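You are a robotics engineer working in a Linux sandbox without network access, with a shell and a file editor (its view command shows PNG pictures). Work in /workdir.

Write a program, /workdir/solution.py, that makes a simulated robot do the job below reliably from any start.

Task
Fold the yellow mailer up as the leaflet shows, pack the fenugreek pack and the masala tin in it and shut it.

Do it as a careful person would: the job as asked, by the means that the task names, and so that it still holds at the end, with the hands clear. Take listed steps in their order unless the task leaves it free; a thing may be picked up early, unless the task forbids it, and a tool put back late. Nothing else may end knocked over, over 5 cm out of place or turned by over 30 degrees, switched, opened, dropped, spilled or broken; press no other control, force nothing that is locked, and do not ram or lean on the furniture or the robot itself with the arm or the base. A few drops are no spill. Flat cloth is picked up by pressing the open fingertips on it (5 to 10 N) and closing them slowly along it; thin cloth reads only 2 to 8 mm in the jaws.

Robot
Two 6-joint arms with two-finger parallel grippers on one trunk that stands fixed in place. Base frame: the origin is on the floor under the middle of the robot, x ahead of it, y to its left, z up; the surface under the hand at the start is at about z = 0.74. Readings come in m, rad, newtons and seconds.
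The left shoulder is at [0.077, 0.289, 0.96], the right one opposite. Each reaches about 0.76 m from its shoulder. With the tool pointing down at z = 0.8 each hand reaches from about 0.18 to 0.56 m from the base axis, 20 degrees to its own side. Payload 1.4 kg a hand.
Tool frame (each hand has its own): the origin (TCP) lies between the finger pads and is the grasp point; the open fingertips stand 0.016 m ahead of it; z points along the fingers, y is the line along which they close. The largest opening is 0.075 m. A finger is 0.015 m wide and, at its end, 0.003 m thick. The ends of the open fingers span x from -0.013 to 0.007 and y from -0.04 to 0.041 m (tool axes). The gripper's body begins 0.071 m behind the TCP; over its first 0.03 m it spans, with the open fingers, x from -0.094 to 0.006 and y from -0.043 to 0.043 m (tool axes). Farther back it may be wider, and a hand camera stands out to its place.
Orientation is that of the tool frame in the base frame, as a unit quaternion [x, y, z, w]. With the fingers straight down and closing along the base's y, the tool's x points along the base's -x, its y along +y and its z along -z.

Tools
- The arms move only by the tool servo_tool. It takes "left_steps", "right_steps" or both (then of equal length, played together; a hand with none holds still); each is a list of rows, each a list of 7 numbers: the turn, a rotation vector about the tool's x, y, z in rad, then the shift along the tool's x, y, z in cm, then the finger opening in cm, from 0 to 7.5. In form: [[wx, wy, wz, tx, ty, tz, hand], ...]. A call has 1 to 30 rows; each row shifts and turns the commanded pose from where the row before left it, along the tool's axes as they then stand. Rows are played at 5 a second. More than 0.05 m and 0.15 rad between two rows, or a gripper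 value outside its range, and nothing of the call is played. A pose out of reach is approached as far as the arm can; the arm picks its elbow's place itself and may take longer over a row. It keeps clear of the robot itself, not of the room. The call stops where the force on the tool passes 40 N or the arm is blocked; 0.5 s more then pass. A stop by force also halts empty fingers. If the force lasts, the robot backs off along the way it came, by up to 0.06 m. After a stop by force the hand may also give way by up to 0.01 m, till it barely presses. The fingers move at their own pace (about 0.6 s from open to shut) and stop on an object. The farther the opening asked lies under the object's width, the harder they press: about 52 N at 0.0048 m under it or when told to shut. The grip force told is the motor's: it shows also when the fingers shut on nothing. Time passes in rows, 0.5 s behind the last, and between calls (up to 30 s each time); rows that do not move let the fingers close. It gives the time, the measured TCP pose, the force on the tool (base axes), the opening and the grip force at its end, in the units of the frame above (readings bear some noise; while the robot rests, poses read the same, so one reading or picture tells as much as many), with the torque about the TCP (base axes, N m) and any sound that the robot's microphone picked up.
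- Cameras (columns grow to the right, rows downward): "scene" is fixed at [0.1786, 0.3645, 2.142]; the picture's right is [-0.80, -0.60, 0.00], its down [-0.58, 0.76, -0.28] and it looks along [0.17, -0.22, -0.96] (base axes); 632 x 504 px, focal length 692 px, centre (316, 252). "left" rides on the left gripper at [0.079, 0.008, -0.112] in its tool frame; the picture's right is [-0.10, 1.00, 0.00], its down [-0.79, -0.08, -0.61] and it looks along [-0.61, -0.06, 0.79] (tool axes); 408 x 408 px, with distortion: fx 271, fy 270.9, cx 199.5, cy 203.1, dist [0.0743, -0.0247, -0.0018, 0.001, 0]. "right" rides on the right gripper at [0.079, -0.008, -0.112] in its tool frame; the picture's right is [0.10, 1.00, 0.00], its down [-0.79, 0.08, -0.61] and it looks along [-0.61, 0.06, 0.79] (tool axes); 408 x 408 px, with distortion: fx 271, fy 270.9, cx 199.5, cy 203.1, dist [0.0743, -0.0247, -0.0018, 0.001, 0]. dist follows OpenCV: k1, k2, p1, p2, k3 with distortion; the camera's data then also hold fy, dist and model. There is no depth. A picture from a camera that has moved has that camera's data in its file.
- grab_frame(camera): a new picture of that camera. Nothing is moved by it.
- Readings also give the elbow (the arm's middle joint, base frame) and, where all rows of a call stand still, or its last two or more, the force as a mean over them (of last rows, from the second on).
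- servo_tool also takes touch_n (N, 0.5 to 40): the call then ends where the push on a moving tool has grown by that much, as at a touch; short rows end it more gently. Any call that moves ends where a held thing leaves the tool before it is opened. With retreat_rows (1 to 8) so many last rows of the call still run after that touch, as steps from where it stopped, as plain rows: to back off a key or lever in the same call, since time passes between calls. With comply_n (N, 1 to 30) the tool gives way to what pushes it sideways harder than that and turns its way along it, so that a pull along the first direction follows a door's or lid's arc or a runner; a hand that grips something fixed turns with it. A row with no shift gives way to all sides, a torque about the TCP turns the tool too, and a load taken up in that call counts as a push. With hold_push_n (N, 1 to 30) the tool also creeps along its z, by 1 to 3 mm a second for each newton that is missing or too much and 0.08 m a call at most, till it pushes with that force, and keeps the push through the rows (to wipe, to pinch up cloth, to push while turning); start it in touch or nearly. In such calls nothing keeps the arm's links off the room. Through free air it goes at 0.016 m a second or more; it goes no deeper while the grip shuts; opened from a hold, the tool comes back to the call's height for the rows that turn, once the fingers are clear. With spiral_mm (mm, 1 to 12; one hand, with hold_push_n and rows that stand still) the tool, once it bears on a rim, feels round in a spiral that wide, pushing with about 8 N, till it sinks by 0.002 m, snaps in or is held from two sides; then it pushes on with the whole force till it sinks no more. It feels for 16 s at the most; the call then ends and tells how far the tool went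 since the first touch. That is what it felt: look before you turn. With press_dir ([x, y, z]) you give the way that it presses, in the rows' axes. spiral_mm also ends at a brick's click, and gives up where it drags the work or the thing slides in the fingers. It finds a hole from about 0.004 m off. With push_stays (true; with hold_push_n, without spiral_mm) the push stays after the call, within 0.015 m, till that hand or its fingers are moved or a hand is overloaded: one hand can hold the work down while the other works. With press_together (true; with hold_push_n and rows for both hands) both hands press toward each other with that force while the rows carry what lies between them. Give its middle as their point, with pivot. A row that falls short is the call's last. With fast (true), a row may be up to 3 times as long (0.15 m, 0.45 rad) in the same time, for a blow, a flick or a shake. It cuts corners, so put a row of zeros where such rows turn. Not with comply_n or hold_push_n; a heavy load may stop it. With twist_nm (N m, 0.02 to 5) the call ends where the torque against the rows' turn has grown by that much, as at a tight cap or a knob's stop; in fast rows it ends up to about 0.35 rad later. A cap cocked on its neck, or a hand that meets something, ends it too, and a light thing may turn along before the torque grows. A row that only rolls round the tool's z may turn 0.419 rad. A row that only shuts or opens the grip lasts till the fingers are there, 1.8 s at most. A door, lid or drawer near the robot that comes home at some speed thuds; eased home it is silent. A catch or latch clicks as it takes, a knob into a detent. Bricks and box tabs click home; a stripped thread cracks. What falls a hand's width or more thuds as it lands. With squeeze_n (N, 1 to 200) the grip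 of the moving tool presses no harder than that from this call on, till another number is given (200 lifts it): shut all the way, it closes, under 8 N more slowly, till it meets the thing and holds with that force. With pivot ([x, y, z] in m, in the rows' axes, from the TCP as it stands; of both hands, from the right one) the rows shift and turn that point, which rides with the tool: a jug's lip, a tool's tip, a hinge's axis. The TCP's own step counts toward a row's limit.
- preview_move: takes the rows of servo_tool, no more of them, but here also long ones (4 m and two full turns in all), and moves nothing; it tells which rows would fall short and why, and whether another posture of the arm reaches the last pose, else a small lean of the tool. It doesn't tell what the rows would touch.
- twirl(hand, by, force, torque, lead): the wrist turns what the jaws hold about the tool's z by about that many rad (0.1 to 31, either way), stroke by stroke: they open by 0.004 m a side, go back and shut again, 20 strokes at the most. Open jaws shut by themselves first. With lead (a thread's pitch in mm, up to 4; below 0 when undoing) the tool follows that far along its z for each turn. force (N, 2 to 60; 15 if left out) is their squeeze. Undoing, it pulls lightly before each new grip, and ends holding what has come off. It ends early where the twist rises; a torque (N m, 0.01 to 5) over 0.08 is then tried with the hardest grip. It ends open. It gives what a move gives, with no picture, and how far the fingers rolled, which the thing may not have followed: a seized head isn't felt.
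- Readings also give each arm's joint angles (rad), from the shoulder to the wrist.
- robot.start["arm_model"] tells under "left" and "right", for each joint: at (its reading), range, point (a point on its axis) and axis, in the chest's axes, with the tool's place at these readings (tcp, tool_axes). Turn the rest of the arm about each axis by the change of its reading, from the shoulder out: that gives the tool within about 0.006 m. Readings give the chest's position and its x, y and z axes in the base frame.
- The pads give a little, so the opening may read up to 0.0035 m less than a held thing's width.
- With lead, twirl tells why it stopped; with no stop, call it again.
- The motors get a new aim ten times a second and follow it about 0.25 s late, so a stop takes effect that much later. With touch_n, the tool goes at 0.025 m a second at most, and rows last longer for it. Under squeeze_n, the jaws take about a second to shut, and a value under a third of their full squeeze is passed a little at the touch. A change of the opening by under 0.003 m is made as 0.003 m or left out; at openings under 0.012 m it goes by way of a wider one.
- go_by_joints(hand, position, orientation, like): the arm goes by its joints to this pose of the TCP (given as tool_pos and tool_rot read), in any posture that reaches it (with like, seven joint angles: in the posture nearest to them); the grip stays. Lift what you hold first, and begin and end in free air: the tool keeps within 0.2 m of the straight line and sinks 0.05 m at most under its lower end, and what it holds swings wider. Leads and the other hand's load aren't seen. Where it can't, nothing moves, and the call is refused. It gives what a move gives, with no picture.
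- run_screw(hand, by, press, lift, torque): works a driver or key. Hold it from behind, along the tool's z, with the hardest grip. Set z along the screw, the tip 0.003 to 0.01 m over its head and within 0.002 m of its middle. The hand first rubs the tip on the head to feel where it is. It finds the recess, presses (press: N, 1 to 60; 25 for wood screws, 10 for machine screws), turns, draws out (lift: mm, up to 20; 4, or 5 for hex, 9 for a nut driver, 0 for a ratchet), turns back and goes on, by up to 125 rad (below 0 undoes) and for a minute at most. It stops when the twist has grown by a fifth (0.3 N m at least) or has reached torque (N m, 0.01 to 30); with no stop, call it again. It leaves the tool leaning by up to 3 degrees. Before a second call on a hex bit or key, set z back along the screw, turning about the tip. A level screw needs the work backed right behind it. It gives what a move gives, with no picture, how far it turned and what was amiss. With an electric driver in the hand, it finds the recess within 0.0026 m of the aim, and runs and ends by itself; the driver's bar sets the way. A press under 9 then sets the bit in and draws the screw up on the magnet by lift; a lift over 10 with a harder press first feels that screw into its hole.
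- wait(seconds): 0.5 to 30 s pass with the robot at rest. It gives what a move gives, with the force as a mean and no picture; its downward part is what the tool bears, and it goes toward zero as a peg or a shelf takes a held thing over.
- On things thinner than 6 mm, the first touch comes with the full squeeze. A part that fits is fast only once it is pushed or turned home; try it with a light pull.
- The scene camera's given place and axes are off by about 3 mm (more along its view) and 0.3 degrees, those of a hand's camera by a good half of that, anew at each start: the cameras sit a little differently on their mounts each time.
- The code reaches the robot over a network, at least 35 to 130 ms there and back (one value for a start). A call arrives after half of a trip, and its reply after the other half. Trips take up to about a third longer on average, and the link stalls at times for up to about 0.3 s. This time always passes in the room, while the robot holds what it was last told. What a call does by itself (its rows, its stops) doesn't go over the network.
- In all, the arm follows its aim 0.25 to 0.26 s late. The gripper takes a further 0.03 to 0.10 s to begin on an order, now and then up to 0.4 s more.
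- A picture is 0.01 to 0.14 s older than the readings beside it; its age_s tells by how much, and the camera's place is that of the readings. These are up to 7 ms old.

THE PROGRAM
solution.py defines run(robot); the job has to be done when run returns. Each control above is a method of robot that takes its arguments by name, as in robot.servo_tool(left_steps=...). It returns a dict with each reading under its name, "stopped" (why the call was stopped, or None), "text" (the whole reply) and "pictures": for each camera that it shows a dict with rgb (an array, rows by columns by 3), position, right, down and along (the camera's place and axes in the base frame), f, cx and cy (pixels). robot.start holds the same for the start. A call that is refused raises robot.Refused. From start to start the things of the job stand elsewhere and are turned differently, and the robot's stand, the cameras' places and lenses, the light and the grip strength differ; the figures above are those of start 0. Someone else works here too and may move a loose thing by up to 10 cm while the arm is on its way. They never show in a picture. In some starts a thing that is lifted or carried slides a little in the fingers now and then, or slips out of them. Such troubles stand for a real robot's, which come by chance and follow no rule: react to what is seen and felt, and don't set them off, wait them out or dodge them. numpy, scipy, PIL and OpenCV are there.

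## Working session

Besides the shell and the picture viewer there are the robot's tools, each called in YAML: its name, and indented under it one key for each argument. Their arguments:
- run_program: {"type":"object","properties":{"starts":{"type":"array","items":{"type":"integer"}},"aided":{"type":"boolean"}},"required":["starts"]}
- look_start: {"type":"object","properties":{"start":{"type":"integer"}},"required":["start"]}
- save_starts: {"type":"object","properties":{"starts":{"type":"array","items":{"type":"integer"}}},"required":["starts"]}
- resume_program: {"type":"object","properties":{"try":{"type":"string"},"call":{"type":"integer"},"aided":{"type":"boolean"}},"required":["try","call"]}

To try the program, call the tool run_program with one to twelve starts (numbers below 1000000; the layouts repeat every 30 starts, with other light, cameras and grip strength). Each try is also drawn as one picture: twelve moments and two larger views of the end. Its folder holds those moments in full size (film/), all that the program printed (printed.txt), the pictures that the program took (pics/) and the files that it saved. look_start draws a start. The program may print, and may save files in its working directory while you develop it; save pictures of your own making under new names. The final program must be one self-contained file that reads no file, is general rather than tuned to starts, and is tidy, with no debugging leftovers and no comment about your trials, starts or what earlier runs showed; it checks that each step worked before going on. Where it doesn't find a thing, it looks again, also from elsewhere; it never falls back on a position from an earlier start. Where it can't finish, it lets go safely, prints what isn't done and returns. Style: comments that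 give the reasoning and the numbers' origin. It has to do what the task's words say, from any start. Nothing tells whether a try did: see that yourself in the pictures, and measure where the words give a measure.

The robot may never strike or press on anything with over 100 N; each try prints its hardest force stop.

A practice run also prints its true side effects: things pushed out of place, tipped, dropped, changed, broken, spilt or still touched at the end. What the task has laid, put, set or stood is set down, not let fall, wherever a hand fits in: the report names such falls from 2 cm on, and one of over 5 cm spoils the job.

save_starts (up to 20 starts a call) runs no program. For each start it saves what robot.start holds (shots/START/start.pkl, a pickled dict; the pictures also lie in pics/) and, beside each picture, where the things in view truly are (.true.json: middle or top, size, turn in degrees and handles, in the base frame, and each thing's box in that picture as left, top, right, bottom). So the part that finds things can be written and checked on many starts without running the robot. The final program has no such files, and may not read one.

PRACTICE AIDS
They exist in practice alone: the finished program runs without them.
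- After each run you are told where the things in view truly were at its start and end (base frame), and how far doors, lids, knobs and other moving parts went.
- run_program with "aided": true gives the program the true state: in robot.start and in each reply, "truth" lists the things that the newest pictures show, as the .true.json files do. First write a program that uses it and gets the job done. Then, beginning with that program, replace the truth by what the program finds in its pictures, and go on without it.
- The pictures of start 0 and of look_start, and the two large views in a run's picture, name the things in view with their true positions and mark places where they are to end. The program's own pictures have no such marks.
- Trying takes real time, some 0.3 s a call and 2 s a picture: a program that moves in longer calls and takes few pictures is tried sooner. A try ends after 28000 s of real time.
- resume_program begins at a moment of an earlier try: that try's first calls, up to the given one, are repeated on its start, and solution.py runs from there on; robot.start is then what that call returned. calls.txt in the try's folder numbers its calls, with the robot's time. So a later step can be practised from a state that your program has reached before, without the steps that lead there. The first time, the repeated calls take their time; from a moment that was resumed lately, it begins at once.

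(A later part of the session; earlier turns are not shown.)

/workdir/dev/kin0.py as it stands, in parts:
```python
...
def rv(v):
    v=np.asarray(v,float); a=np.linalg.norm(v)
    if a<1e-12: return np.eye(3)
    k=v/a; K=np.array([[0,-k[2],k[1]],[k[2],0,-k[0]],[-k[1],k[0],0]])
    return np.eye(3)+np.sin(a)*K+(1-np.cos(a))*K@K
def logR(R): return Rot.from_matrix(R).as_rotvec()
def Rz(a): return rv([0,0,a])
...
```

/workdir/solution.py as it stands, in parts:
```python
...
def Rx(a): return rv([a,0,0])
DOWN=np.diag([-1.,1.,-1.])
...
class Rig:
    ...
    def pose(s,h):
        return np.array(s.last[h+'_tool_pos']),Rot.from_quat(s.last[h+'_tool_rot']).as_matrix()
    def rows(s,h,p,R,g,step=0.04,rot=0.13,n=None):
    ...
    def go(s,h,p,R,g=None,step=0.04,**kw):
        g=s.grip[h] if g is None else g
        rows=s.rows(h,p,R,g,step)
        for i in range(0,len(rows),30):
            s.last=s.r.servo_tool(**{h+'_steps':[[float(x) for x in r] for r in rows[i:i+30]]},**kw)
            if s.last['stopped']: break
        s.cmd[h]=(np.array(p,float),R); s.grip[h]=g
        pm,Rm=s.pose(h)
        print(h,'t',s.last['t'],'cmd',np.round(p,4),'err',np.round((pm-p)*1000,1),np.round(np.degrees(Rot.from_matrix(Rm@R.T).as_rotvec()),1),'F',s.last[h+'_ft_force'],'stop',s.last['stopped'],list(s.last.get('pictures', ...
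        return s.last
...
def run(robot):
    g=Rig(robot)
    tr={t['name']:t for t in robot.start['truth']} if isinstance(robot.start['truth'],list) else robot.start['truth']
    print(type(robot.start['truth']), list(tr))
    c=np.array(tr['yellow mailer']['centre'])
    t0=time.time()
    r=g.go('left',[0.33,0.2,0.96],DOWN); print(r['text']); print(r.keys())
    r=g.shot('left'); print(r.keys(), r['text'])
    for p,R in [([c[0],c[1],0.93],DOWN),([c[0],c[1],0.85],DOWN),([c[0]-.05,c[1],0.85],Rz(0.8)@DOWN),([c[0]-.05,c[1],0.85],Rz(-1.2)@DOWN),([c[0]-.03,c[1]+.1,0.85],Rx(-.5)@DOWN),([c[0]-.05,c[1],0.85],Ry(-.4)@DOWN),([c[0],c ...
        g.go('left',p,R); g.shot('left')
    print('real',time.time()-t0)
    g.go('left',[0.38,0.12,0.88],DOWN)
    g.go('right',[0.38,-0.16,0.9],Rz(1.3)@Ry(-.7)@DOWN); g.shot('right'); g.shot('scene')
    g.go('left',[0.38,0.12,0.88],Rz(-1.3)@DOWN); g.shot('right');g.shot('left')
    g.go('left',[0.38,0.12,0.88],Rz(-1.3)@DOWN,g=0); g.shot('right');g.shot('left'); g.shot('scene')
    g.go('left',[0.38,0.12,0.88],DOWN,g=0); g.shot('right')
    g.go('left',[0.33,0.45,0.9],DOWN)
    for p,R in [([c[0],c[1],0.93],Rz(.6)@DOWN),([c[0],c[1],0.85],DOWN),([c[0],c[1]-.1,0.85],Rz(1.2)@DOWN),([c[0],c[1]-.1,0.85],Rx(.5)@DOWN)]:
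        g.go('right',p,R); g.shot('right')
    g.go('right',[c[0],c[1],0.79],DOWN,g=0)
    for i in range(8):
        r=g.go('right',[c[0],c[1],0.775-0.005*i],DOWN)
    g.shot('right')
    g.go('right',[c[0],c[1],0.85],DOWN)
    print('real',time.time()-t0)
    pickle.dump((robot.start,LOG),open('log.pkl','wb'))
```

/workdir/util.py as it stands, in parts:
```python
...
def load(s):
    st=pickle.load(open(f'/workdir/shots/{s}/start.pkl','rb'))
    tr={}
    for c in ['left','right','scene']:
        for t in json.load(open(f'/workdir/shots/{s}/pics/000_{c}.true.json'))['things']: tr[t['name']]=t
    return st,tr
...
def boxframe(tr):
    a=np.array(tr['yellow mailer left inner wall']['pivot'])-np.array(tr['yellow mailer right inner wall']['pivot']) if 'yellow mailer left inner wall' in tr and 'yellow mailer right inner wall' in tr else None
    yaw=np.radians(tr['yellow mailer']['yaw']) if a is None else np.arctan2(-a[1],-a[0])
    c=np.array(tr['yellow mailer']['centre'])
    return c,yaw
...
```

```bash
cd /workdir/dev; cat > vis0.py <<'E'
import numpy as np, cv2
from kin0 import *
from scipy.optimize import least_squares
half=[(0,-114.5),(7,-117.5),(10,-124.5),(100,-124.5),(100,-122),(133,-119),(157,-106),(157,-70),(153,-66),(103,-66),(103,-61.5),(166.5,-61.5),(166.5,-58.5),(235,-56),(235,56),(166.5,58.5),(166.5,61.5),(103,61.5),(103,66),(153,66),(157,70),(157,106),(133,119),(100,122),(100,125),(92,125),(110,135),(130,156),(146,180),(146,217),(92,236),(92,243),(87,243),(87,280),(81,294),(67,300),(0,300)]
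OUT=np.array(half+[(-u,v) for u,v in half[-2:0:-1]])/1000
SL=[np.array([(su*94,sv*18),(su*100,sv*18),(su*100,sv*45),(su*94,sv*45)][::(-1 if su*sv>0 else 1)])/1000 for su in (1,-1) for sv in (1,-1)]
def samples(polys,d=0.004):
    P=[];N=[];I=[]
    for k,poly in enumerate(polys):
        for i in range(len(poly)):
            a,b=poly[i],poly[(i+1)%len(poly)]; L=np.linalg.norm(b-a)
            if L<0.006: continue
            n=max(1,int(L/d)); t=(b-a)/L
            for f in (np.arange(n)+.5)/n: P.append(a+(b-a)*f); N.append([t[1],-t[0]]); I.append((k,i))
    return np.array(P),np.array(N),np.array(I)
def proj(cam,Rc,pc,P):
    d=(P-pc)@Rc; z=np.maximum(d[...,2],1e-3); x=d[...,0]/z;y=d[...,1]/z
    if cam.get('dist') is not None:
        k1,k2,p1,p2,k3=cam['dist']; r2=np.minimum(x*x+y*y,1.6)
        g=1+k1*r2+k2*r2*r2+k3*r2**3
        x,y=x*g+2*p1*x*y+p2*(r2+2*x*x), y*g+p1*(r2+2*y*y)+2*p2*x*y
    return np.stack([cam['f']*x+cam['cx'],cam.get('fy',cam['f'])*y+cam['cy']],-1)
def campose(cam): return Rot.from_matrix(np.array([cam['right'],cam['down'],cam['along']]).T).as_matrix(),np.array(cam['position'])
def fit_flat(cam,Rb,pb,ranges=(40,30,20,12,8,5,4,3,3)):
    Rc,pc=campose(cam); rgb=cv2.GaussianBlur(cam['rgb'].astype(np.float32),(0,0),0.7)
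    Y=(np.minimum(rgb[...,0],rgb[...,1]*1.15)-rgb[...,2]); V=rgb.max(2)
    dark=cv2.dilate(cv2.morphologyEx((V<75).astype(np.uint8),cv2.MORPH_OPEN,np.ones((7,7),np.uint8)),np.ones((7,7),np.uint8)).astype(np.float32)
    P,N,I=samples([OUT]+SL); P3=np.c_[P,np.full(len(P),.0015)]@Rb.T+pb; N3=np.c_[N,np.zeros(len(P))]@Rb.T
    H,W=Y.shape
    for r in ranges:
        q=proj(cam,Rc,pc,P3); t=proj(cam,Rc,pc,P3+np.cross([0,0,1],N3)*1e-3)-q; t/=np.linalg.norm(t,axis=1)[:,None]+1e-9
        n=np.c_[t[:,1],-t[:,0]]; o=proj(cam,Rc,pc,P3+N3*1e-3)-q; sc=(n*o).sum(1); n*=np.sign(sc)[:,None]
        s=np.arange(-r-1,r+1.1,.5); S=(q[:,None]+n[:,None]*s[None,:,None]).astype(np.float32)
        pr=cv2.remap(Y,S[...,0],S[...,1],cv2.INTER_LINEAR,borderMode=cv2.BORDER_REPLICATE); dk=cv2.remap(dark,S[...,0],S[...,1],cv2.INTER_NEAREST,borderValue=1)
        g=(pr[:,:-4]-pr[:,4:])*(dk[:,2:-2]<.5); sm=s[2:-2]
        k=np.argmax(g*np.exp(-.5*(sm/r/1.2)**2),1); k=np.clip(k,1,len(sm)-2); ii=np.arange(len(k))
        a,b,c=g[ii,k-1],g[ii,k],g[ii,k+1]; off=sm[k]+.5*np.clip(.5*(a-c)/(a-2*b+c-1e-6),-1,1)
        ok=(b>18)&(q[:,0]>2)&(q[:,0]<W-3)&(q[:,1]>2)&(q[:,1]<H-3)&(dk[:,len(s)//2]<.5)
        tg=q+n*off[:,None]
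        f=lambda x:((proj(cam,rv(x[:3])@Rc,pc+x[3:],P3[ok])-tg[ok])*n[ok]).sum(1)
        x=least_squares(lambda x:np.r_[f(x),x[:3]*r*4,x[3:]*r*30],np.zeros(6),loss='cauchy',f_scale=max(.7,r/5)).x
        Rc=rv(x[:3])@Rc; pc=pc+x[3:]
    res=f(x)
    return Rc,pc,res,I[ok],-res/np.abs(sc[ok]),tg[ok]
E
python3 - <<'E'
import pickle,sys
sys.path.append('..')
from vis0 import *
from util import load,boxframe
np.set_printoptions(precision=1,suppress=True,linewidth=160)
st,LOG=pickle.load(open('../runs/003_start19/log.pkl','rb'))
_,tr=load(19); c,yaw=boxframe(tr); c[2]=.7415
ims=[]
for tag,cn,rd,r in LOG:
    cam=r['pictures'][cn]
    Rc,pc,res,I,mm,tg=fit_flat(cam,Rz(yaw),c)
    R0,p0=campose(cam)
    if cn!='scene':
        pm=np.array(rd[cn+'_tool_pos']); pt=Rc@R0.T@(pm-p0)+pc
    else: pm=pt=c
    print(cn,len(res),np.median(abs(res)).round(2),'rot',np.degrees(logR(Rc@R0.T)),'cam',(pc-p0)*1000,'tcp',(pt-pm)*1000)
    im=cam['rgb'][...,::-1].copy()
    if cn!='scene':
        cv2.polylines(im,[(proj(cam,Rc,pc,np.c_[OUT,np.full(len(OUT),.0015)]@Rz(yaw).T+c)*16).astype(np.int32)],True,(255,0,0),1,cv2.LINE_AA,4); ims.append(im)
cv2.imwrite('../v/a.png',np.vstack([np.hstack(ims[:4]),np.hstack(ims[4:8]),np.hstack(ims[-4:])]))
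E
```

```text
left 348 0.35 rot [-0.9 -1.5  2.3] cam [-2.4 -1.6 -6.5] tcp [ 0.7 -0.2 -4.5]
left 290 0.3 rot [-0.9 -1.4  1.9] cam [-3.7 -1.4 -8.2] tcp [-0.7 -0.5 -6.2]
left 208 0.4 rot [-0.8 -1.2  2. ] cam [-3.7 -0.8 -7. ] tcp [-1.1  0.4 -5.2]
left 212 0.33 rot [-1.  -1.5  1.7] cam [-2.2  2.8 -5.2] tcp [-0.8  2.6 -4.6]
left 195 0.35 rot [-0.8 -1.1  2.5] cam [-8.3  0.6 -7.4] tcp [-2.7  0.2 -5.9]
left 284 0.37 rot [-0.5 -0.8  1.4] cam [-2.7 -0.9 -5. ] tcp [ 0.1  0.1 -3.4]
left 267 0.17 rot [-1.8 -0.9  1.3] cam [-3.5 -1.2 -5.9] tcp [-2.1 -0.9 -3.7]
left 125 0.81 rot [-1.  -1.5  1.9] cam [-2.6 -0.  -6.6] tcp [ 0.5  0.9 -4.3]
right 481 0.25 rot [ 1.1  0.3 -1.6] cam [-8.3 -2.3  0.1] tcp [-5.  -2.5  2.4]
scene 494 0.31 rot [ 0.1  0.2 -0.1] cam [ 9.4 -1.1 -0.9] tcp [0. 0. 0.]
right 477 0.26 rot [ 1.1  0.2 -1.5] cam [-7.9 -2.2  0.1] tcp [-4.7 -2.4  2.5]
left 234 0.31 rot [-0.6 -1.3  2.4] cam [-8.   1.7 -6.9] tcp [-2.3  1.  -5.7]
right 485 0.26 rot [ 1.1  0.2 -1.5] cam [-8.  -2.2  0.1] tcp [-4.8 -2.3  2.5]
left 236 0.32 rot [-0.6 -1.3  2.3] cam [-8.   1.2 -6.8] tcp [-2.4  0.6 -5.7]
scene 413 0.27 rot [ 0.   0.1 -0.2] cam [ 9.1  0.2 -1.7] tcp [0. 0. 0.]
right 473 0.28 rot [ 1.1  0.2 -1.5] cam [-7.9 -2.2 -0. ] tcp [-4.7 -2.4  2.4]
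right 330 0.37 rot [ 1.2 -0.1 -2.1] cam [-6.6  1.2 -0.9] tcp [-3.9  0.9  0.6]
right 177 0.33 rot [ 0.7 -0.2 -1.9] cam [-5.7  3.8 -0.2] tcp [-4.6  2.5  0.3]
right 252 0.33 rot [ 1.1  0.1 -2.2] cam [-7.8 -1.5 -1.5] tcp [-4.7 -0.3  0.1]
right 229 0.23 rot [ 0.6  0.1 -1.7] cam [-5.1  1.6  2.3] tcp [-3.2  0.3  2.9]
right 143 0.39 rot [ 0.8 -0.5 -2. ] cam [-5.   3.5  0.5] tcp [-3.2  2.   1.6]
```

View /workdir/v/a.png

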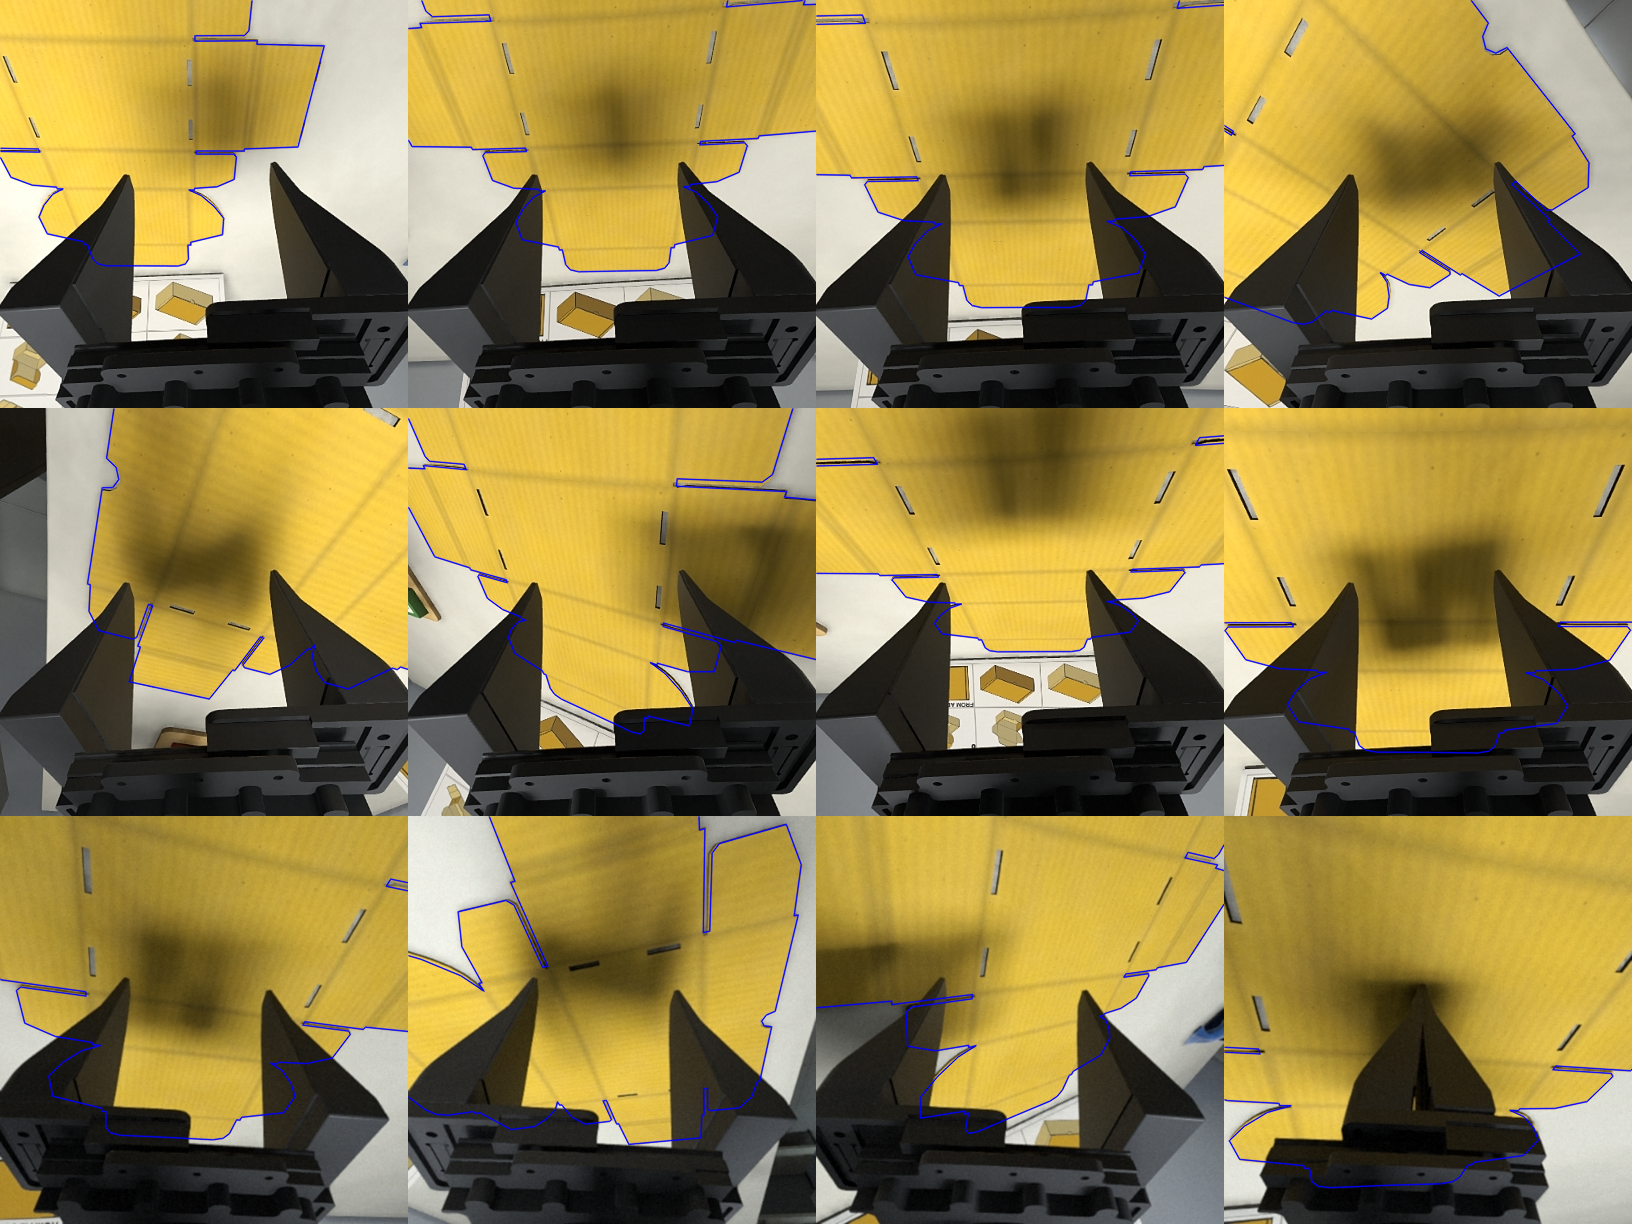

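```bash
cd /workdir/dev; cat > rig1.py <<'E'
import time,pickle,os,sys
sys.path.insert(0,'/workdir/dev')
from vis0 import *
np.set_printoptions(precision=3,suppress=True,linewidth=170)
LOG=[];MOV=[]
def short(n): return ''.join(w[0] for w in n.replace('yellow mailer','').split()).upper() or 'B'
class Rig:
    def __init__(s,robot,state=None):
        s.r=robot; s.last=robot.start; s.n=0
        if state: s.__dict__.update(state); return
        s.cmd={}; s.grip={}; s.K={}; s.q={}; s.off={}; s.ang={}
        for h in ('left','right'):
            s.cmd[h]=s.read(h); s.grip[h]=7.5; s.K[h]=Kin(robot.start['arm_model'][h],np.array([0,0,.96])); s.q[h]=s.qm(h); s.off[h]=(np.zeros(3),np.eye(3))
        s.truth(robot.start)
    def save(s,name):
        pickle.dump({k:v for k,v in s.__dict__.items() if k not in('r','last')},open(name+'.pkl','wb')); print('CHECKPOINT',name,'call',s.n)
    def truth(s,r):
        tr={t['name']:t for t in r.get('truth',[])}
        for k,t in tr.items():
            if 'now' in t: s.ang[short(k)]=t['now']
        if 'yellow mailer' in tr:
            t=tr['yellow mailer']; s.pb=np.array(t['centre'])+[0,0,.0005]; s.Rb=Rz(np.radians(t['yaw'])); s.tilt=t.get('tilt')
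        return {short(k):t['now'] for k,t in tr.items() if 'now' in t and abs(t['now'])>.5}
    def qm(s,h): return np.array(s.last[h+'_joint angles'])[J6]
    def read(s,h): return np.array(s.last[h+'_tool_pos']),Rot.from_quat(s.last[h+'_tool_rot']).as_matrix()
    def pose(s,h):
        p,R=s.read(h); return p+s.off[h][0],s.off[h][1]@R
    def tip(s,h):
        p,R=s.pose(h); return s.Rb.T@(p+R@[0,0,.016]-s.pb)*1000
    def rows(s,h,way,step,rot=.13):
        p0,R0=s.cmd[h]; out=[]; q=s.q[h]
        for p,R,g in way:
            p=np.array(p)-s.off[h][0]; R=s.off[h][1].T@R
            w=logR(R0.T@R); d=p-p0; n=int(max(1,np.ceil(np.linalg.norm(d)/step),np.ceil(np.linalg.norm(w)/rot)))
            for i in range(n):
                out.append([float(x) for x in list(w/n)+list(R0.T@d/n*100)+[g]]); R0=R0@rv(w/n); p0=p0+d/n
                q,e=s.K[h].ik(p0,R0,q)
                if e>1e-3 or (q<s.K[h].rng[:,0]).any() or (q>s.K[h].rng[:,1]).any(): raise Exception(f'reach {h} {p0} {q} {e}')
        s.cmd[h]=(p0,R0); s.grip[h]=g; s.q[h]=q
        return out
    def path(s,h,way,step=.04,quiet=False,**kw):
        q0=s.q[h]; qm0=s.qm(h); rows=s.rows(h,way,step)
        for i in range(0,len(rows),30):
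            s.last=s.r.servo_tool(**{h+'_steps':rows[i:i+30]},**kw); s.n+=1
            extra=[l for l in s.last['text'].split('\n') if not l.startswith(('t:','left','right','chest'))]
            if extra or s.last['stopped']: print('!!',extra,s.last['stopped'])
        MOV.append((h,q0,s.q[h],qm0,s.qm(h),s.last[h+'_ft_force']))
        pm,Rm=s.read(h); p,R=s.cmd[h]
        if not quiet: print(s.n,h[0],'tip',s.tip(h).round(1),'err',np.round(s.Rb.T@(pm-p)*1000,1),'F',(s.Rb.T@s.last[h+'_ft_force']).round(1),'w',s.last[h+'_gripper_width'])
        return s.last
    def go(s,h,p,R,g=None,**kw): return s.path(h,[(p,R,s.grip[h] if g is None else g)],**kw)
    def B(s,u,v,w,R=DOWN):
        "tool pose with the tip at (u,v,w) mm in the box frame; R given in a robot-like frame (x along v, y along -u)"
        R=s.Rb@Rz(np.pi/2)@R
        return s.pb+s.Rb@np.array([u,v,w])/1000-R@[0,0,.016],R
    def gob(s,h,u,v,w,R,g=None,**kw): return s.go(h,*s.B(u,v,w,R),g,**kw)
    def shot(s,c,tag=''):
        r=s.r.grab_frame(camera=c); s.n+=1
        LOG.append((tag,c,{k:v for k,v in s.last.items() if k!='pictures'},r))
        print('   ',s.n,c,tag,s.truth(r),s.pb,round(np.degrees(np.arctan2(s.Rb[1,0],s.Rb[0,0]))),s.tilt)
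        return r['pictures'][c]
    def cal(s,h):
        cam=s.shot(h,'cal'); Rc,pc,res,*_=fit_flat(cam,s.Rb,s.pb); R0,p0=campose(cam); pm,_=s.read(h)
        s.off[h]=(Rc@R0.T@(pm-p0)+pc-pm,Rc@R0.T); print('cal',h,s.off[h][0]*1000,np.median(abs(res)))
def run(robot):
    try: main(robot)
    finally: pickle.dump((robot.start,LOG,MOV),open('log.pkl','wb'))
E
cat > e2.py <<'E'
def main(robot):
    print(os.getcwd())
    g=Rig(robot); L,R='left','right'
    print(robot.preview_move(left_steps=[[0,0,0,1,0,0,7.5]])); g.n+=1
    g.gob(L,-40,0,120,DOWN,0); g.cal(L)
    RL=Rx(-.4)@DOWN
    g.gob(L,-50,0,40,RL); g.gob(L,-50,0,0,RL,step=.01); g.gob(L,-50,0,-25,RL,step=.01)
    RR=Rx(.5)@DOWN
    g.gob(R,200,0,120,RR,0); g.cal(R)
    g.gob(R,255,0,30,RR); g.gob(R,255,0,-12,RR,step=.01)
    g.save('a')
    for u in (245,235,225,215): g.gob(R,u,0,-10,RR,step=.005)
    g.shot('scene')
    for u,w in ((215,0),(213,10),(210,20),(205,35),(195,50),(180,60),(160,60),(140,55),(120,50),(100,45),(80,40),(65,35)):
        g.gob(R,u,0,w,RR,step=.005); g.shot('scene')
    g.shot(R)
    g.gob(R,250,0,60,RR); g.shot('scene'); g.shot(R)
    robot.wait(seconds=10); g.n+=1; g.shot('scene')
E
cat rig1.py e2.py > ../solution.py
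```

```text
(no output)
```

run_program:
  starts: [19]
  aided: true

```text
start 19: the program ran to its end; ended at 46 s after 45 calls; force stops 1, the hardest at 40 N; side effects: spice mailer is still touched; picture: runs/004_start19/film.png
truly, at the start (base frame, m): yellow mailer middle [0.354, 0.083, 0.741], turned -92.0 degrees; fenugreek pack middle [0.507, -0.314, 0.758], turned -88.0 degrees; yellow mailer inside top [0.358, 0.083, 0.743], turned -92.0 degrees; masala tin middle [0.413, -0.318, 0.758], turned -88.0 degrees; yellow mailer front wall middle [0.261, 0.086, 0.741], turned to 0.0 degrees (shut 90.0, open 0.0); yellow mailer right front ear middle [0.258, -0.042, 0.741], turned to -0.0 degrees (shut 90.0, open 0.0); yellow mailer right outer wall middle [0.35, -0.052, 0.741], turned to 0.0 degrees (shut 90.0, open 0.0); yellow mailer left front ear middle [0.266, 0.213, 0.741], turned to -0.0 degrees (shut 90.0, open 0.0); yellow mailer right inner wall middle [0.348, -0.121, 0.741], turned to 0.0 degrees (shut 90.0, open 0.0); yellow mailer right wall top middle [0.349, -0.087, 0.741], turned to 0.0 degrees (shut 90.0, open 0.0); yellow mailer left outer wall middle [0.358, 0.218, 0.741], turned to 0.0 degrees (shut 90.0, open 0.0); yellow mailer back wall middle [0.447, 0.08, 0.741], turned to -0.0 degrees (shut 90.0, open 0.0); bamboo board middle [0.46, -0.316, 0.744], turned -88.0 degrees; yellow mailer right back ear middle [0.442, -0.047, 0.741], turned to 0.0 degrees (shut 90.0, open 0.0); yellow mailer left wall top middle [0.359, 0.253, 0.741], turned to 0.0 degrees (shut 90.0, open 0.0); yellow mailer left back ear middle [0.45, 0.208, 0.741], turned to 0.0 degrees (shut 90.0, open 0.0)
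truly, at the end (base frame, m): yellow mailer middle [0.357, 0.104, 0.742], turned -93.0 degrees; fenugreek pack middle [0.507, -0.314, 0.758], turned -88.0 degrees; yellow mailer inside top [0.361, 0.103, 0.743], turned -93.0 degrees; masala tin middle [0.413, -0.318, 0.758], turned -88.0 degrees; yellow mailer right inner wall middle [0.347, -0.1, 0.742], turned to 0.1 degrees (shut 90.0, open 0.0); yellow mailer back wall middle [0.45, 0.099, 0.742], turned to -0.0 degrees (shut 90.0, open 0.0); yellow mailer left outer wall middle [0.364, 0.238, 0.742], turned to -0.0 degrees (shut 90.0, open 0.0); yellow mailer front wall middle [0.264, 0.108, 0.742], turned to 0.0 degrees (shut 90.0, open 0.0); yellow mailer right wall top middle [0.348, -0.066, 0.742], turned to 0.1 degrees (shut 90.0, open 0.0); yellow mailer left back ear middle [0.455, 0.226, 0.742], turned to 0.0 degrees (shut 90.0, open 0.0); yellow mailer left front ear middle [0.272, 0.235, 0.742], turned to 0.0 degrees (shut 90.0, open 0.0); yellow mailer left wall top middle [0.365, 0.273, 0.742], turned to 0.0 degrees (shut 90.0, open 0.0); yellow mailer right outer wall middle [0.35, -0.031, 0.742], turned to 0.0 degrees (shut 90.0, open 0.0); yellow mailer left inner wall middle [0.367, 0.307, 0.742], turned to 0.0 degrees (shut 90.0, open 0.0); yellow mailer right back ear middle [0.442, -0.028, 0.742], turned to 0.0 degrees (shut 90.0, open 0.0); yellow mailer lid middle [0.541, 0.094, 0.741], turned to 0.0 degrees (shut 90.0, open 0.0)
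truly, parts that move: yellow mailer front wall turns from 90 (shut) to 0 (open) degrees: 0 at the start, 0 to 0 on the way, 0 at the end; yellow mailer right front ear turns from 90 (shut) to 0 (open) degrees: -0 at the start, -0 to -0 on the way, 0 at the end; yellow mailer right outer wall turns from 90 (shut) to 0 (open) degrees: 0 at the start, 0 to 0.6 on the way, 0 at the end; yellow mailer left front ear turns from 90 (shut) to 0 (open) degrees: -0 at the start, -0 to -0 on the way, 0 at the end; yellow mailer right inner wall turns from 90 (shut) to 0 (open) degrees: 0 at the start, 0 to 0.1 on the way, 0.1 at the end; yellow mailer right wall top turns from 90 (shut) to 0 (open) degrees: 0 at the start, 0 to 0.1 on the way, 0.1 at the end; yellow mailer left outer wall turns from 90 (shut) to 0 (open) degrees: 0 at the start, 0 to 0 on the way, -0 at the end; yellow mailer back wall turns from 90 (shut) to 0 (open) degrees: -0 at the start, -0 to -0 on the way, -0 at the end
e from after the stop); the commanded pose is now the measured one'] stopped in row 3 (right hand): the force on the tool passed its limit at 40 N (the readings are from after the stop); the commanded pose is now the measured one
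16 r tip [232.8   5.3   4.2] err [17.1  5.1  4.6] F [ 0.7 -0.5 -0.1] w 0.0
    17 scene  {'ROW': 0.6} [0.357 0.103 0.742] -93 0
!! ['stops so far: 1, the hardest at 40 N'] None
18 r tip [235.9  -1.4   3.7] err [22.1 -1.2 -5.8] F [-0.3  1.1 -0.7] w 0.0
    19 scene  {} [0.357 0.104 0.742] -93 0
!! ['stops so far: 1, the hardest at 40 N'] None
20 r tip [232.4  -2.4   8.4] err [ 21.6  -2.2 -11.1] F [ 0.2  0.3 -3.2] w 0.0
    21 scene  {} [0.357 0.104 0.742] -93 0
!! ['stops so far: 1, the hardest at 40 N'] None
22 r tip [226.6  -3.7  22.9] err [ 20.7  -3.5 -11.6] F [-1.   0.1 -1.9] w 0.0
    23 scene  {} [0.357 0.104 0.742] -93 0
!! ['stops so far: 1, the hardest at 40 N'] None
24 r tip [215.6  -2.6  36.1] err [ 19.8  -2.3 -13.4] F [ 0.5 -0.5 -3. ] w 0.0
    25 scene  {} [0.357 0.104 0.742] -93 0
!! ['stops so far: 1, the hardest at 40 N'] None
26 r tip [200.3  -2.6  45.2] err [ 19.4  -2.4 -14.3] F [-0.2 -0.3 -1.5] w 0.0
    27 scene  {} [0.357 0.104 0.742] -93 0
!! ['stops so far: 1, the hardest at 40 N'] None
28 r tip [181.1  -0.7  51.7] err [20.2 -0.7 -7.8] F [ 0.7 -1.1 -2. ] w 0.0
    29 scene  {} [0.357 0.104 0.742] -93 0
!! ['stops so far: 1, the hardest at 40 N'] None
30 r tip [161.5  -0.3  54.2] err [20.7 -0.3 -0.4] F [ 1.7 -2.3 -0.1] w 0.0
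    31 scene  {} [0.357 0.104 0.742] -93 0
!! ['stops so far: 1, the hardest at 40 N'] None
32 r tip [140.9   1.9  47.4] err [20.   1.8 -2.1] F [ 2.3 -4.1  1.5] w 0.0
    33 scene  {} [0.357 0.104 0.742] -93 0
!! ['stops so far: 1, the hardest at 40 N'] None
34 r tip [122.5   1.9  41.8] err [21.7  1.9 -2.7] F [ 2.8 -2.9  0.7] w 0.0
    35 scene  {} [0.357 0.104 0.742] -93 0
!! ['stops so far: 1, the hardest at 40 N'] None
36 r tip [102.1   4.2  36.2] err [21.3  4.1 -3.3] F [ 2.5 -3.6  2. ] w 0.0
    37 scene  {} [0.357 0.104 0.742] -93 0
!! ['stops so far: 1, the hardest at 40 N'] None
38 r tip [87.   3.5 30.7] err [21.2  3.4 -3.8] F [ 3.  -2.9  0.5] w 0.0
    39 scene  {} [0.357 0.104 0.742] -93 0
    40 right  {} [0.357 0.104 0.742] -93 0
!! ['stops so far: 1, the hardest at 40 N'] None
41 r tip [264.3  12.9  53.8] err [13.1 12.4 -5.6] F [-0.9  2.7 -1. ] w 0.0
    42 scene  {} [0.357 0.104 0.742] -93 0
    43 right  {} [0.357 0.104 0.742] -93 0
    45 scene  {} [0.357 0.104 0.742] -93 0
```

```bash
cd /workdir; head -c 2600 runs/004_start19/printed.txt
```

```text
/workdir/runs/004_start19
{'stopped': None, 'text': 'every row is in reach', 'every row is in reach': '', 'truth': [{'name': 'yellow mailer', 'centre': [0.354, 0.083, 0.741], 'size': [0.206, 0.123, 0.003], 'yaw': -92.0, 'tilt': 0, 'foot_top_z': [0.74, 0.743]}, {'name': 'fenugreek pack', 'centre': [0.507, -0.314, 0.758], 'size': [0.11, 0.054, 0.018], 'yaw': -88.0, 'tilt': 0, 'foot_top_z': [0.749, 0.767]}, {'name': 'yellow mailer inside', 'top': [0.358, 0.083, 0.743], 'size': [0.162, 0.096], 'yaw': -92.0}, {'name': 'masala tin', 'centre': [0.413, -0.318, 0.758], 'size': [0.085, 0.052, 0.018], 'yaw': -88.0, 'tilt': 0, 'foot_top_z': [0.749, 0.767]}, {'name': 'yellow mailer front wall', 'centre': [0.261, 0.086,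 0.741], 'moves': 'turns', 'axis': [0.03, 1.0, 0.0], 'pivot': [0.293, 0.085, 0.741], 'now': 0.0, 'shut_open': [90.0, 0.0]}, {'name': 'yellow mailer right front ear', 'centre': [0.258, -0.042, 0.741], 'handles': [[0.262, -0.064, 0.741]], 'moves': 'turns', 'axis': [-1.0, 0.03, 0.0], 'pivot': [0.257, -0.014, 0.741], 'now': -0.0, 'shut_open': [90.0, 0.0]}, {'name': 'yellow mailer right outer wall', 'centre': [0.35, -0.052, 0.741], 'moves': 'turns', 'axis': [-1.0, 0.03, 0.0], 'pivot': [0.351, -0.02, 0.741], 'now': 0.0, 'shut_open': [90.0, 0.0]}, {'name': 'yellow mailer left front ear', 'centre': [0.266, 0.213, 0.741], 'handles': [[0.271, 0.235, 0.741]], 'moves': 'turns', 'axis': [1.0, -0.03, 0.0], 'pivot': [0.263, 0.186, 0.741], 'now': -0.0, 'shut_open': [90.0, 0.0]}, {'name': 'yellow mailer right inner wall', 'centre': [0.348, -0.121, 0.741], 'handles': [[0.347, -0.144, 0.741]], 'moves': 'turns', 'axis': [-1.0, 0.03, 0.0], 'pivot': [0.349, -0.09, 0.741], 'now': 0.0, 'shut_open': [90.0, 0.0]}, {'name': 'yellow mailer right wall top', 'centre': [0.349, -0.087, 0.741], 'moves': 'turns', 'axis': [-1.0, 0.03, 0.0], 'pivot': [0.349, -0.083, 0.741], 'now': 0.0, 'shut_open': [90.0, 0.0]}, {'name': 'yellow mailer left outer wall', 'centre': [0.358, 0.218, 0.741], 'moves': 'turns', 'axis': [1.0, -0.03, 0.0], 'pivot': [0.357, 0.186, 0.741], 'now': 0.0, 'shut_open': [90.0, 0.0]}, {'name': 'yellow mailer back wall', 'centre': [0.447, 0.08, 0.741], 'moves': 'turns', 'axis': [-0.03, -1.0, 0.0], 'pivot': [0.415, 0.081, 0.741], 'now': -0.0, 'shut_open': [90.0, 0.0]}, {'name': 'bamboo board', 'centre': [0.46, -0.316, 0.744], 'size': [0.14, 0.19, 0.009], 'yaw': -88.0, 'tilt': 0, 'foot_top_z': [0.74, 0.749]}, {'name': 'yellow mailer right back ear', 'centre': [0.442, -0.047, 0.741], 'handles':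 [[0.437, -0.069, 0.741]], 'moves': 'turns', 'axis': [-1.0, 0.03, 0.0], 'pivot': [0.4
```

```bash
cd /workdir; tail -n +3 runs/004_start19/printed.txt | head -16 | cut -c1-200
```

```text
2 l tip [-35.9  -3.4 129.1] err [ 4.  -3.4  9.1] F [0.2 0.1 0.3] w 0.0
    3 left cal {} [0.354 0.083 0.741] -92 0
cal left [-0.498 -0.515 -5.065] 0.43814416518591365
4 l tip [-56.5  -3.2  44.4] err [-5.8 -3.1  4.7] F [0.1 0.4 0.6] w 0.0
5 l tip [-50.3   5.    8.9] err [-0.2  4.8  9. ] F [ 0.6 -0.1  1.8] w 0.0
6 l tip [-48.5   4.5  -5.4] err [ 1.4  4.4 19.5] F [-2.4 -0.6  9.8] w 0.0
7 r tip [210.5  -2.8 124.9] err [ 9.9 -2.7  5.3] F [ 0.2 -0.3  0.6] w 0.0
    8 right cal {} [0.354 0.083 0.741] -92 0
cal right [-2.787 -2.012  4.699] 0.35908032328985895
9 r tip [256.2  -2.8  36.5] err [ 0.9 -2.7  6.7] F [0.2 0.3 0.1] w 0.0
10 r tip [253.9   3.    1.6] err [-1.1  2.8 13.6] F [ 1.7 -1.3  7.4] w 0.0
CHECKPOINT a call 10
11 r tip [252.7   2.4   1.6] err [ 7.7  2.3 11.6] F [ 6.7 -0.8  9.2] w 0.0
12 r tip [251.7   2.4   1.4] err [16.7  2.4 11.5] F [11.7 -0.6 15.1] w 0.0
13 r tip [250.9   2.5   1.4] err [25.4  2.4 11.7] F [15.  -0.4 18. ] w 0.0
14 r tip [250.5   2.3   1.5] err [34.5  2.3 12.1] F [16.9 -0.9 20. ] w 0.0
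```

```bash
cd /workdir/dev; python3 - <<'E'
import pickle,numpy as np
np.set_printoptions(precision=0,suppress=True,linewidth=170)
st,LOG,MOV=pickle.load(open('../runs/004_start19/log.pkl','rb'))
for h,q0,q1,m0,m1,F in MOV[:11]:
    print(h[0],'dq',(q1-q0)*1000,'err',(m1-q1)*1000,F)
print()
b=MOV[12][4]-MOV[12][2]
for h,q0,q1,m0,m1,F in MOV[12:]:
    print(h[0],'dq',(q1-q0)*1000,'err',(m1-q1)*1000,F)
E
```

```text
l dq [-273.  222.   77. -296.   11. -296.] err [  8. -15. -14.  31.  -5.  36.] [0.1, -0.2, 0.3]
l dq [-201.   73.  287. -424. -380. -220.] err [  3. -15.  -8.  44.  47.  33.] [0.4, -0.1, 0.6]
l dq [   0.  102.   29. -131.    0.    0.] err [  1. -23. -13.  24.  14.  12.] [-0.1, -0.6, 1.8]
l dq [  0.  71.   6. -77.   0.   0.] err [ -4. -48. -15.  56.  -7.  12.] [-0.5, 2.4, 9.8]
r dq [  65.  183.  347. -697. -462.  147.] err [ -6. -21. -11.  55.  39. -20.] [-0.3, -0.2, 0.6]
r dq [-148.  222.  120. -241.  -15. -210.] err [  6. -25.  -1.  32.  22.  30.] [0.3, -0.2, 0.1]
r dq [   0.  128.   13. -142.    0.    0.] err [  1. -38.  -9.  42.  -1.  10.] [-1.4, -1.7, 7.4]
r dq [29. -5. -3. -8.  2. 33.] err [-27. -34.  -6.  49.  -6. -19.] [-1.0, -6.7, 9.2]
r dq [ 29.   3.  -5. -13.   3.  33.] err [-52. -34.  -1.  62.  -2. -26.] [-1.0, -11.7, 15.1]
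r dq [ 29.   3.  -6. -12.   3.  32.] err [-65. -44.  -0.  82.  30. -34.] [-0.9, -15.0, 18.0]
r dq [ 28.   4.  -8. -11.   3.  31.] err [-74. -54.   2. 106.  63. -40.] [-1.5, -16.9, 20.0]

r dq [ 61. -30.  -7.  -3.  12.  87.] err [-37.   4.   2.  42.  47. -41.] [1.1, 0.2, -0.7]
r dq [ 11. -27.  -9.  30.   2.  12.] err [-36.  17.  11.  21.  47. -35.] [0.3, -0.2, -3.2]
r dq [ 13. -38. -16.  48.   2.  15.] err [-32.  15.  17.  21.  45. -30.] [0.2, 1.0, -1.9]
r dq [ 26. -31. -27.  45.   5.  29.] err [-28.  21.  13.  19.  45. -30.] [-0.5, -0.5, -3.0]
r dq [ 38. -10. -34.  26.   8.  42.] err [-26.  23.  13.  20.  44. -29.] [-0.3, 0.2, -1.5]
r dq [ 49.  23. -37.  -9.  11.  53.] err [-28.   1.  16.  30.  43. -31.] [-1.1, -0.6, -2.0]
r dq [ 46.  38. -38. -21.  11.  49.] err [-28. -23.  18.  47.  43. -31.] [-2.4, -1.6, -0.1]
r dq [ 44.  41. -44. -16.  11.  46.] err [-27. -15.  11.  46.  41. -31.] [-4.2, -2.1, 1.5]
r dq [ 41.  43. -50. -10.  11.  43.] err [-28. -16.  17.  44.  42. -34.] [-3.0, -2.6, 0.7]
r dq [ 39.  45. -56.  -5.  11.  41.] err [-31. -10.  10.  47.  38. -35.] [-3.7, -2.3, 2.0]
r dq [ 28.  38. -46.  -4.   8.  29.] err [-27. -10.  13.  46.  37. -33.] [-3.1, -2.8, 0.5]
r dq [-435. -283.  355.  128.  -95. -469.] err [-13.  11. -24.   7.  91.  33.] [2.7, 0.8, -1.0]
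```

```bash
cd /workdir/dev; cat > rig2.py <<'E'
import time,pickle,os,sys
sys.path.insert(0,'/workdir/dev')
from vis0 import *
np.set_printoptions(precision=3,suppress=True,linewidth=170)
LOG=[];MOV=[]
_out=open('out.txt','w')
def say(*a): print(*a,file=_out,flush=True)
def short(n): return ''.join(w[0] for w in n.replace('yellow mailer','').split()).upper() or 'B'
BAND=np.array([6,16,11,28,38,32])/1000
L,R='left','right'
class Rig:
    def __init__(s,robot,state=None):
        s.r=robot; s.last=robot.start; s.n=0
        if state:
            s.__dict__.update(pickle.load(open(state,'rb'))); return
        s.c={}; s.grip={}; s.K={}; s.off={}; s.ang={}; s.qd={}
        for h in ('left','right'):
            s.grip[h]=7.5; s.K[h]=Kin(robot.start['arm_model'][h],np.array([0,0,.96])); s.c[h]=s.qm(h); s.qd[h]=s.qm(h); s.off[h]=(np.zeros(3),np.eye(3))
        s.truth(robot.start)
    def save(s,name):
        pickle.dump({k:v for k,v in s.__dict__.items() if k not in('r',)},open(name+'.pkl','wb')); say('CHECKPOINT',name,'call',s.n)
    def truth(s,r):
        tr={t['name']:t for t in r.get('truth',[])}
        for k,t in tr.items():
            if 'now' in t: s.ang[short(k)]=t['now']
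        if 'yellow mailer' in tr:
            t=tr['yellow mailer']; s.pb=np.array(t['centre'])+[0,0,.0005]; s.Rb=Rz(np.radians(t['yaw'])); s.tilt=t.get('tilt')
        s.tr=tr
        return ' '.join(f"{short(k)}={t['now']:.0f}" for k,t in sorted(tr.items()) if 'now' in t and abs(t['now'])>.5)
    def qm(s,h): return np.array(s.last[h+'_joint angles'])[J6]
    def read(s,h): return np.array(s.last[h+'_tool_pos']),Rot.from_quat(s.last[h+'_tool_rot']).as_matrix()
    def pose(s,h):
        p,R=s.read(h); return p+s.off[h][0],s.off[h][1]@R
    def tip(s,h):
        p,R=s.pose(h); return s.Rb.T@(p+R@[0,0,.016]-s.pb)*1000
    def rows(s,h,way,step,free,comp=1.,rot=.09):
        K=s.K[h]; q=s.qm(h) if free else s.qd[h]; ff=s.c[h]-q; p0,R0=K.fk(q); pc,Rc=K.fk(s.c[h]); out=[]
        for p,R,g in way:
            p=np.array(p)-s.off[h][0]; R=s.off[h][1].T@R
            w=logR(R0.T@R); d=p-p0; n=int(max(1,np.ceil(np.linalg.norm(d)/step),np.ceil(np.linalg.norm(w)/rot)))
            for i in range(n):
                R0=R0@rv(w/n); p0=p0+d/n
                qn,e=K.ik(p0,R0,q)
                ff=np.clip(ff+5*(qn-q),-BAND*comp,BAND*comp); q=qn; c=q+ff
                if e>1e-3 or (c<K.rng[:,0]).any() or (c>K.rng[:,1]).any(): raise Exception(f'reach {h} {p0} {q} {e}')
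                pn,Rn=K.fk(c); ww=logR(Rc.T@Rn); dd=pn-pc; m=int(max(1,np.ceil(np.linalg.norm(dd)/.049),np.ceil(np.linalg.norm(ww)/.148)))
                for j in range(m):
                    out.append([float(x) for x in list(ww/m)+list(Rc.T@dd/m*100)+[g]]); Rc=Rc@rv(ww/m)
                pc=pn
        s.c[h]=c; s.grip[h]=g; s.qd[h]=q
        return out
    def path(s,h,way,step=.035,free=True,comp=1.,quiet=False,hold=0,**kw):
        q0=s.c[h]; qm0=s.qm(h); rows=s.rows(h,way,step,free,comp); rows+=[[0]*6+[s.grip[h]]]*hold
        for i in range(0,len(rows),30):
            s.last=s.r.servo_tool(**{h+'_steps':rows[i:i+30]},**kw); s.n+=1
            extra=[l for l in s.last['text'].split('\n') if not l.startswith(('t:','left','right','chest','stops so'))]
            if extra or s.last['stopped']: say('!!',extra)
            if 'now the measured' in s.last['text']: s.c[h]=s.qm(h); s.qd[h]=s.qm(h); break
        MOV.append((h,free,q0,s.c[h],s.qd[h],qm0,s.qm(h),s.last[h+'_ft_force']))
        pm,Rm=s.read(h); p,R=s.K[h].fk(s.qd[h])
        if not quiet: say(s.n,h[0],'tip',s.tip(h).round(1),'err',np.round(s.Rb.T@(pm-p)*1000,1),'F',(s.Rb.T@s.last[h+'_ft_force']).round(1),'w',s.last[h+'_gripper_width'])
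        return s.last
    def go(s,h,p,R,g=None,fine=0,**kw):
        r=s.path(h,[(p,R,s.grip[h] if g is None else g)],**kw)
        for i in range(fine):
            e=s.K[h].ik(np.array(p)-s.off[h][0],s.off[h][1].T@R,s.qm(h))[0]
            if np.linalg.norm(s.pose(h)[0]-p)<.0015: break
            r=s.path(h,[(p,R,s.grip[h])],comp=1.5,**kw)
        return r
    def B(s,u,v,w,R=DOWN):
        R=s.Rb@Rz(np.pi/2)@R
        return s.pb+s.Rb@np.array([u,v,w])/1000-R@[0,0,.016],R
    def gob(s,h,u,v,w,R,g=None,**kw): return s.go(h,*s.B(u,v,w,R),g,**kw)
    def shot(s,c,tag=''):
        r=s.r.grab_frame(camera=c); s.n+=1
        LOG.append((tag,c,{k:v for k,v in s.last.items() if k!='pictures'},r))
        say('   ',s.n,c,tag,s.truth(r),s.pb,round(np.degrees(np.arctan2(s.Rb[1,0],s.Rb[0,0]))),s.tilt)
        return r['pictures'][c]
    def wait(s,t): s.last=s.r.wait(seconds=t); s.n+=1
    def cal(s,h):
        cam=s.shot(h,'cal'); Rc,pc,res,*_=fit_flat(cam,s.Rb,s.pb); R0,p0=campose(cam); pm,_=s.read(h)
        s.off[h]=(Rc@R0.T@(pm-p0)+pc-pm,Rc@R0.T); say('cal',h,s.off[h][0]*1000,np.median(abs(res)))
def run(robot):
    try: main(robot)
    finally: pickle.dump((robot.start,LOG,MOV),open('log.pkl','wb'))
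E
cat > e2.py <<'E'
def main(robot):
    g=Rig(robot)
    g.gob(L,-40,0,120,DOWN,0,hold=2); g.cal(L)
    RL=Rx(.25)@DOWN
    g.gob(L,-50,0,40,RL); g.gob(L,-50,0,0,RL,step=.01); g.gob(L,-50,0,-25,RL,step=.01,free=False)
    RR=Rx(.4)@DOWN
    g.gob(R,200,0,120,RR,0,hold=2); g.cal(R)
    g.gob(R,242,0,15,RR,fine=2)
    g.save('a')
    g.gob(R,242,0,-3,RR,step=.005); g.shot(R)
    g.gob(R,230,0,-3,RR,step=.005,free=False); g.shot(R)
    for u,w in ((227,4),(225,10),(222,20),(215,35),(205,50),(190,60),(160,60),(140,55),(120,50),(100,45),(80,40),(65,35)):
        g.gob(R,u,0,w,RR,step=.005,free=False); g.shot(R)
    g.shot('scene')
    g.gob(R,250,0,60,RR); g.shot('scene'); g.shot(R)
    g.wait(10); g.shot(R)
E
cat rig2.py e2.py > ../solution.py
```

```text
(no output)
```

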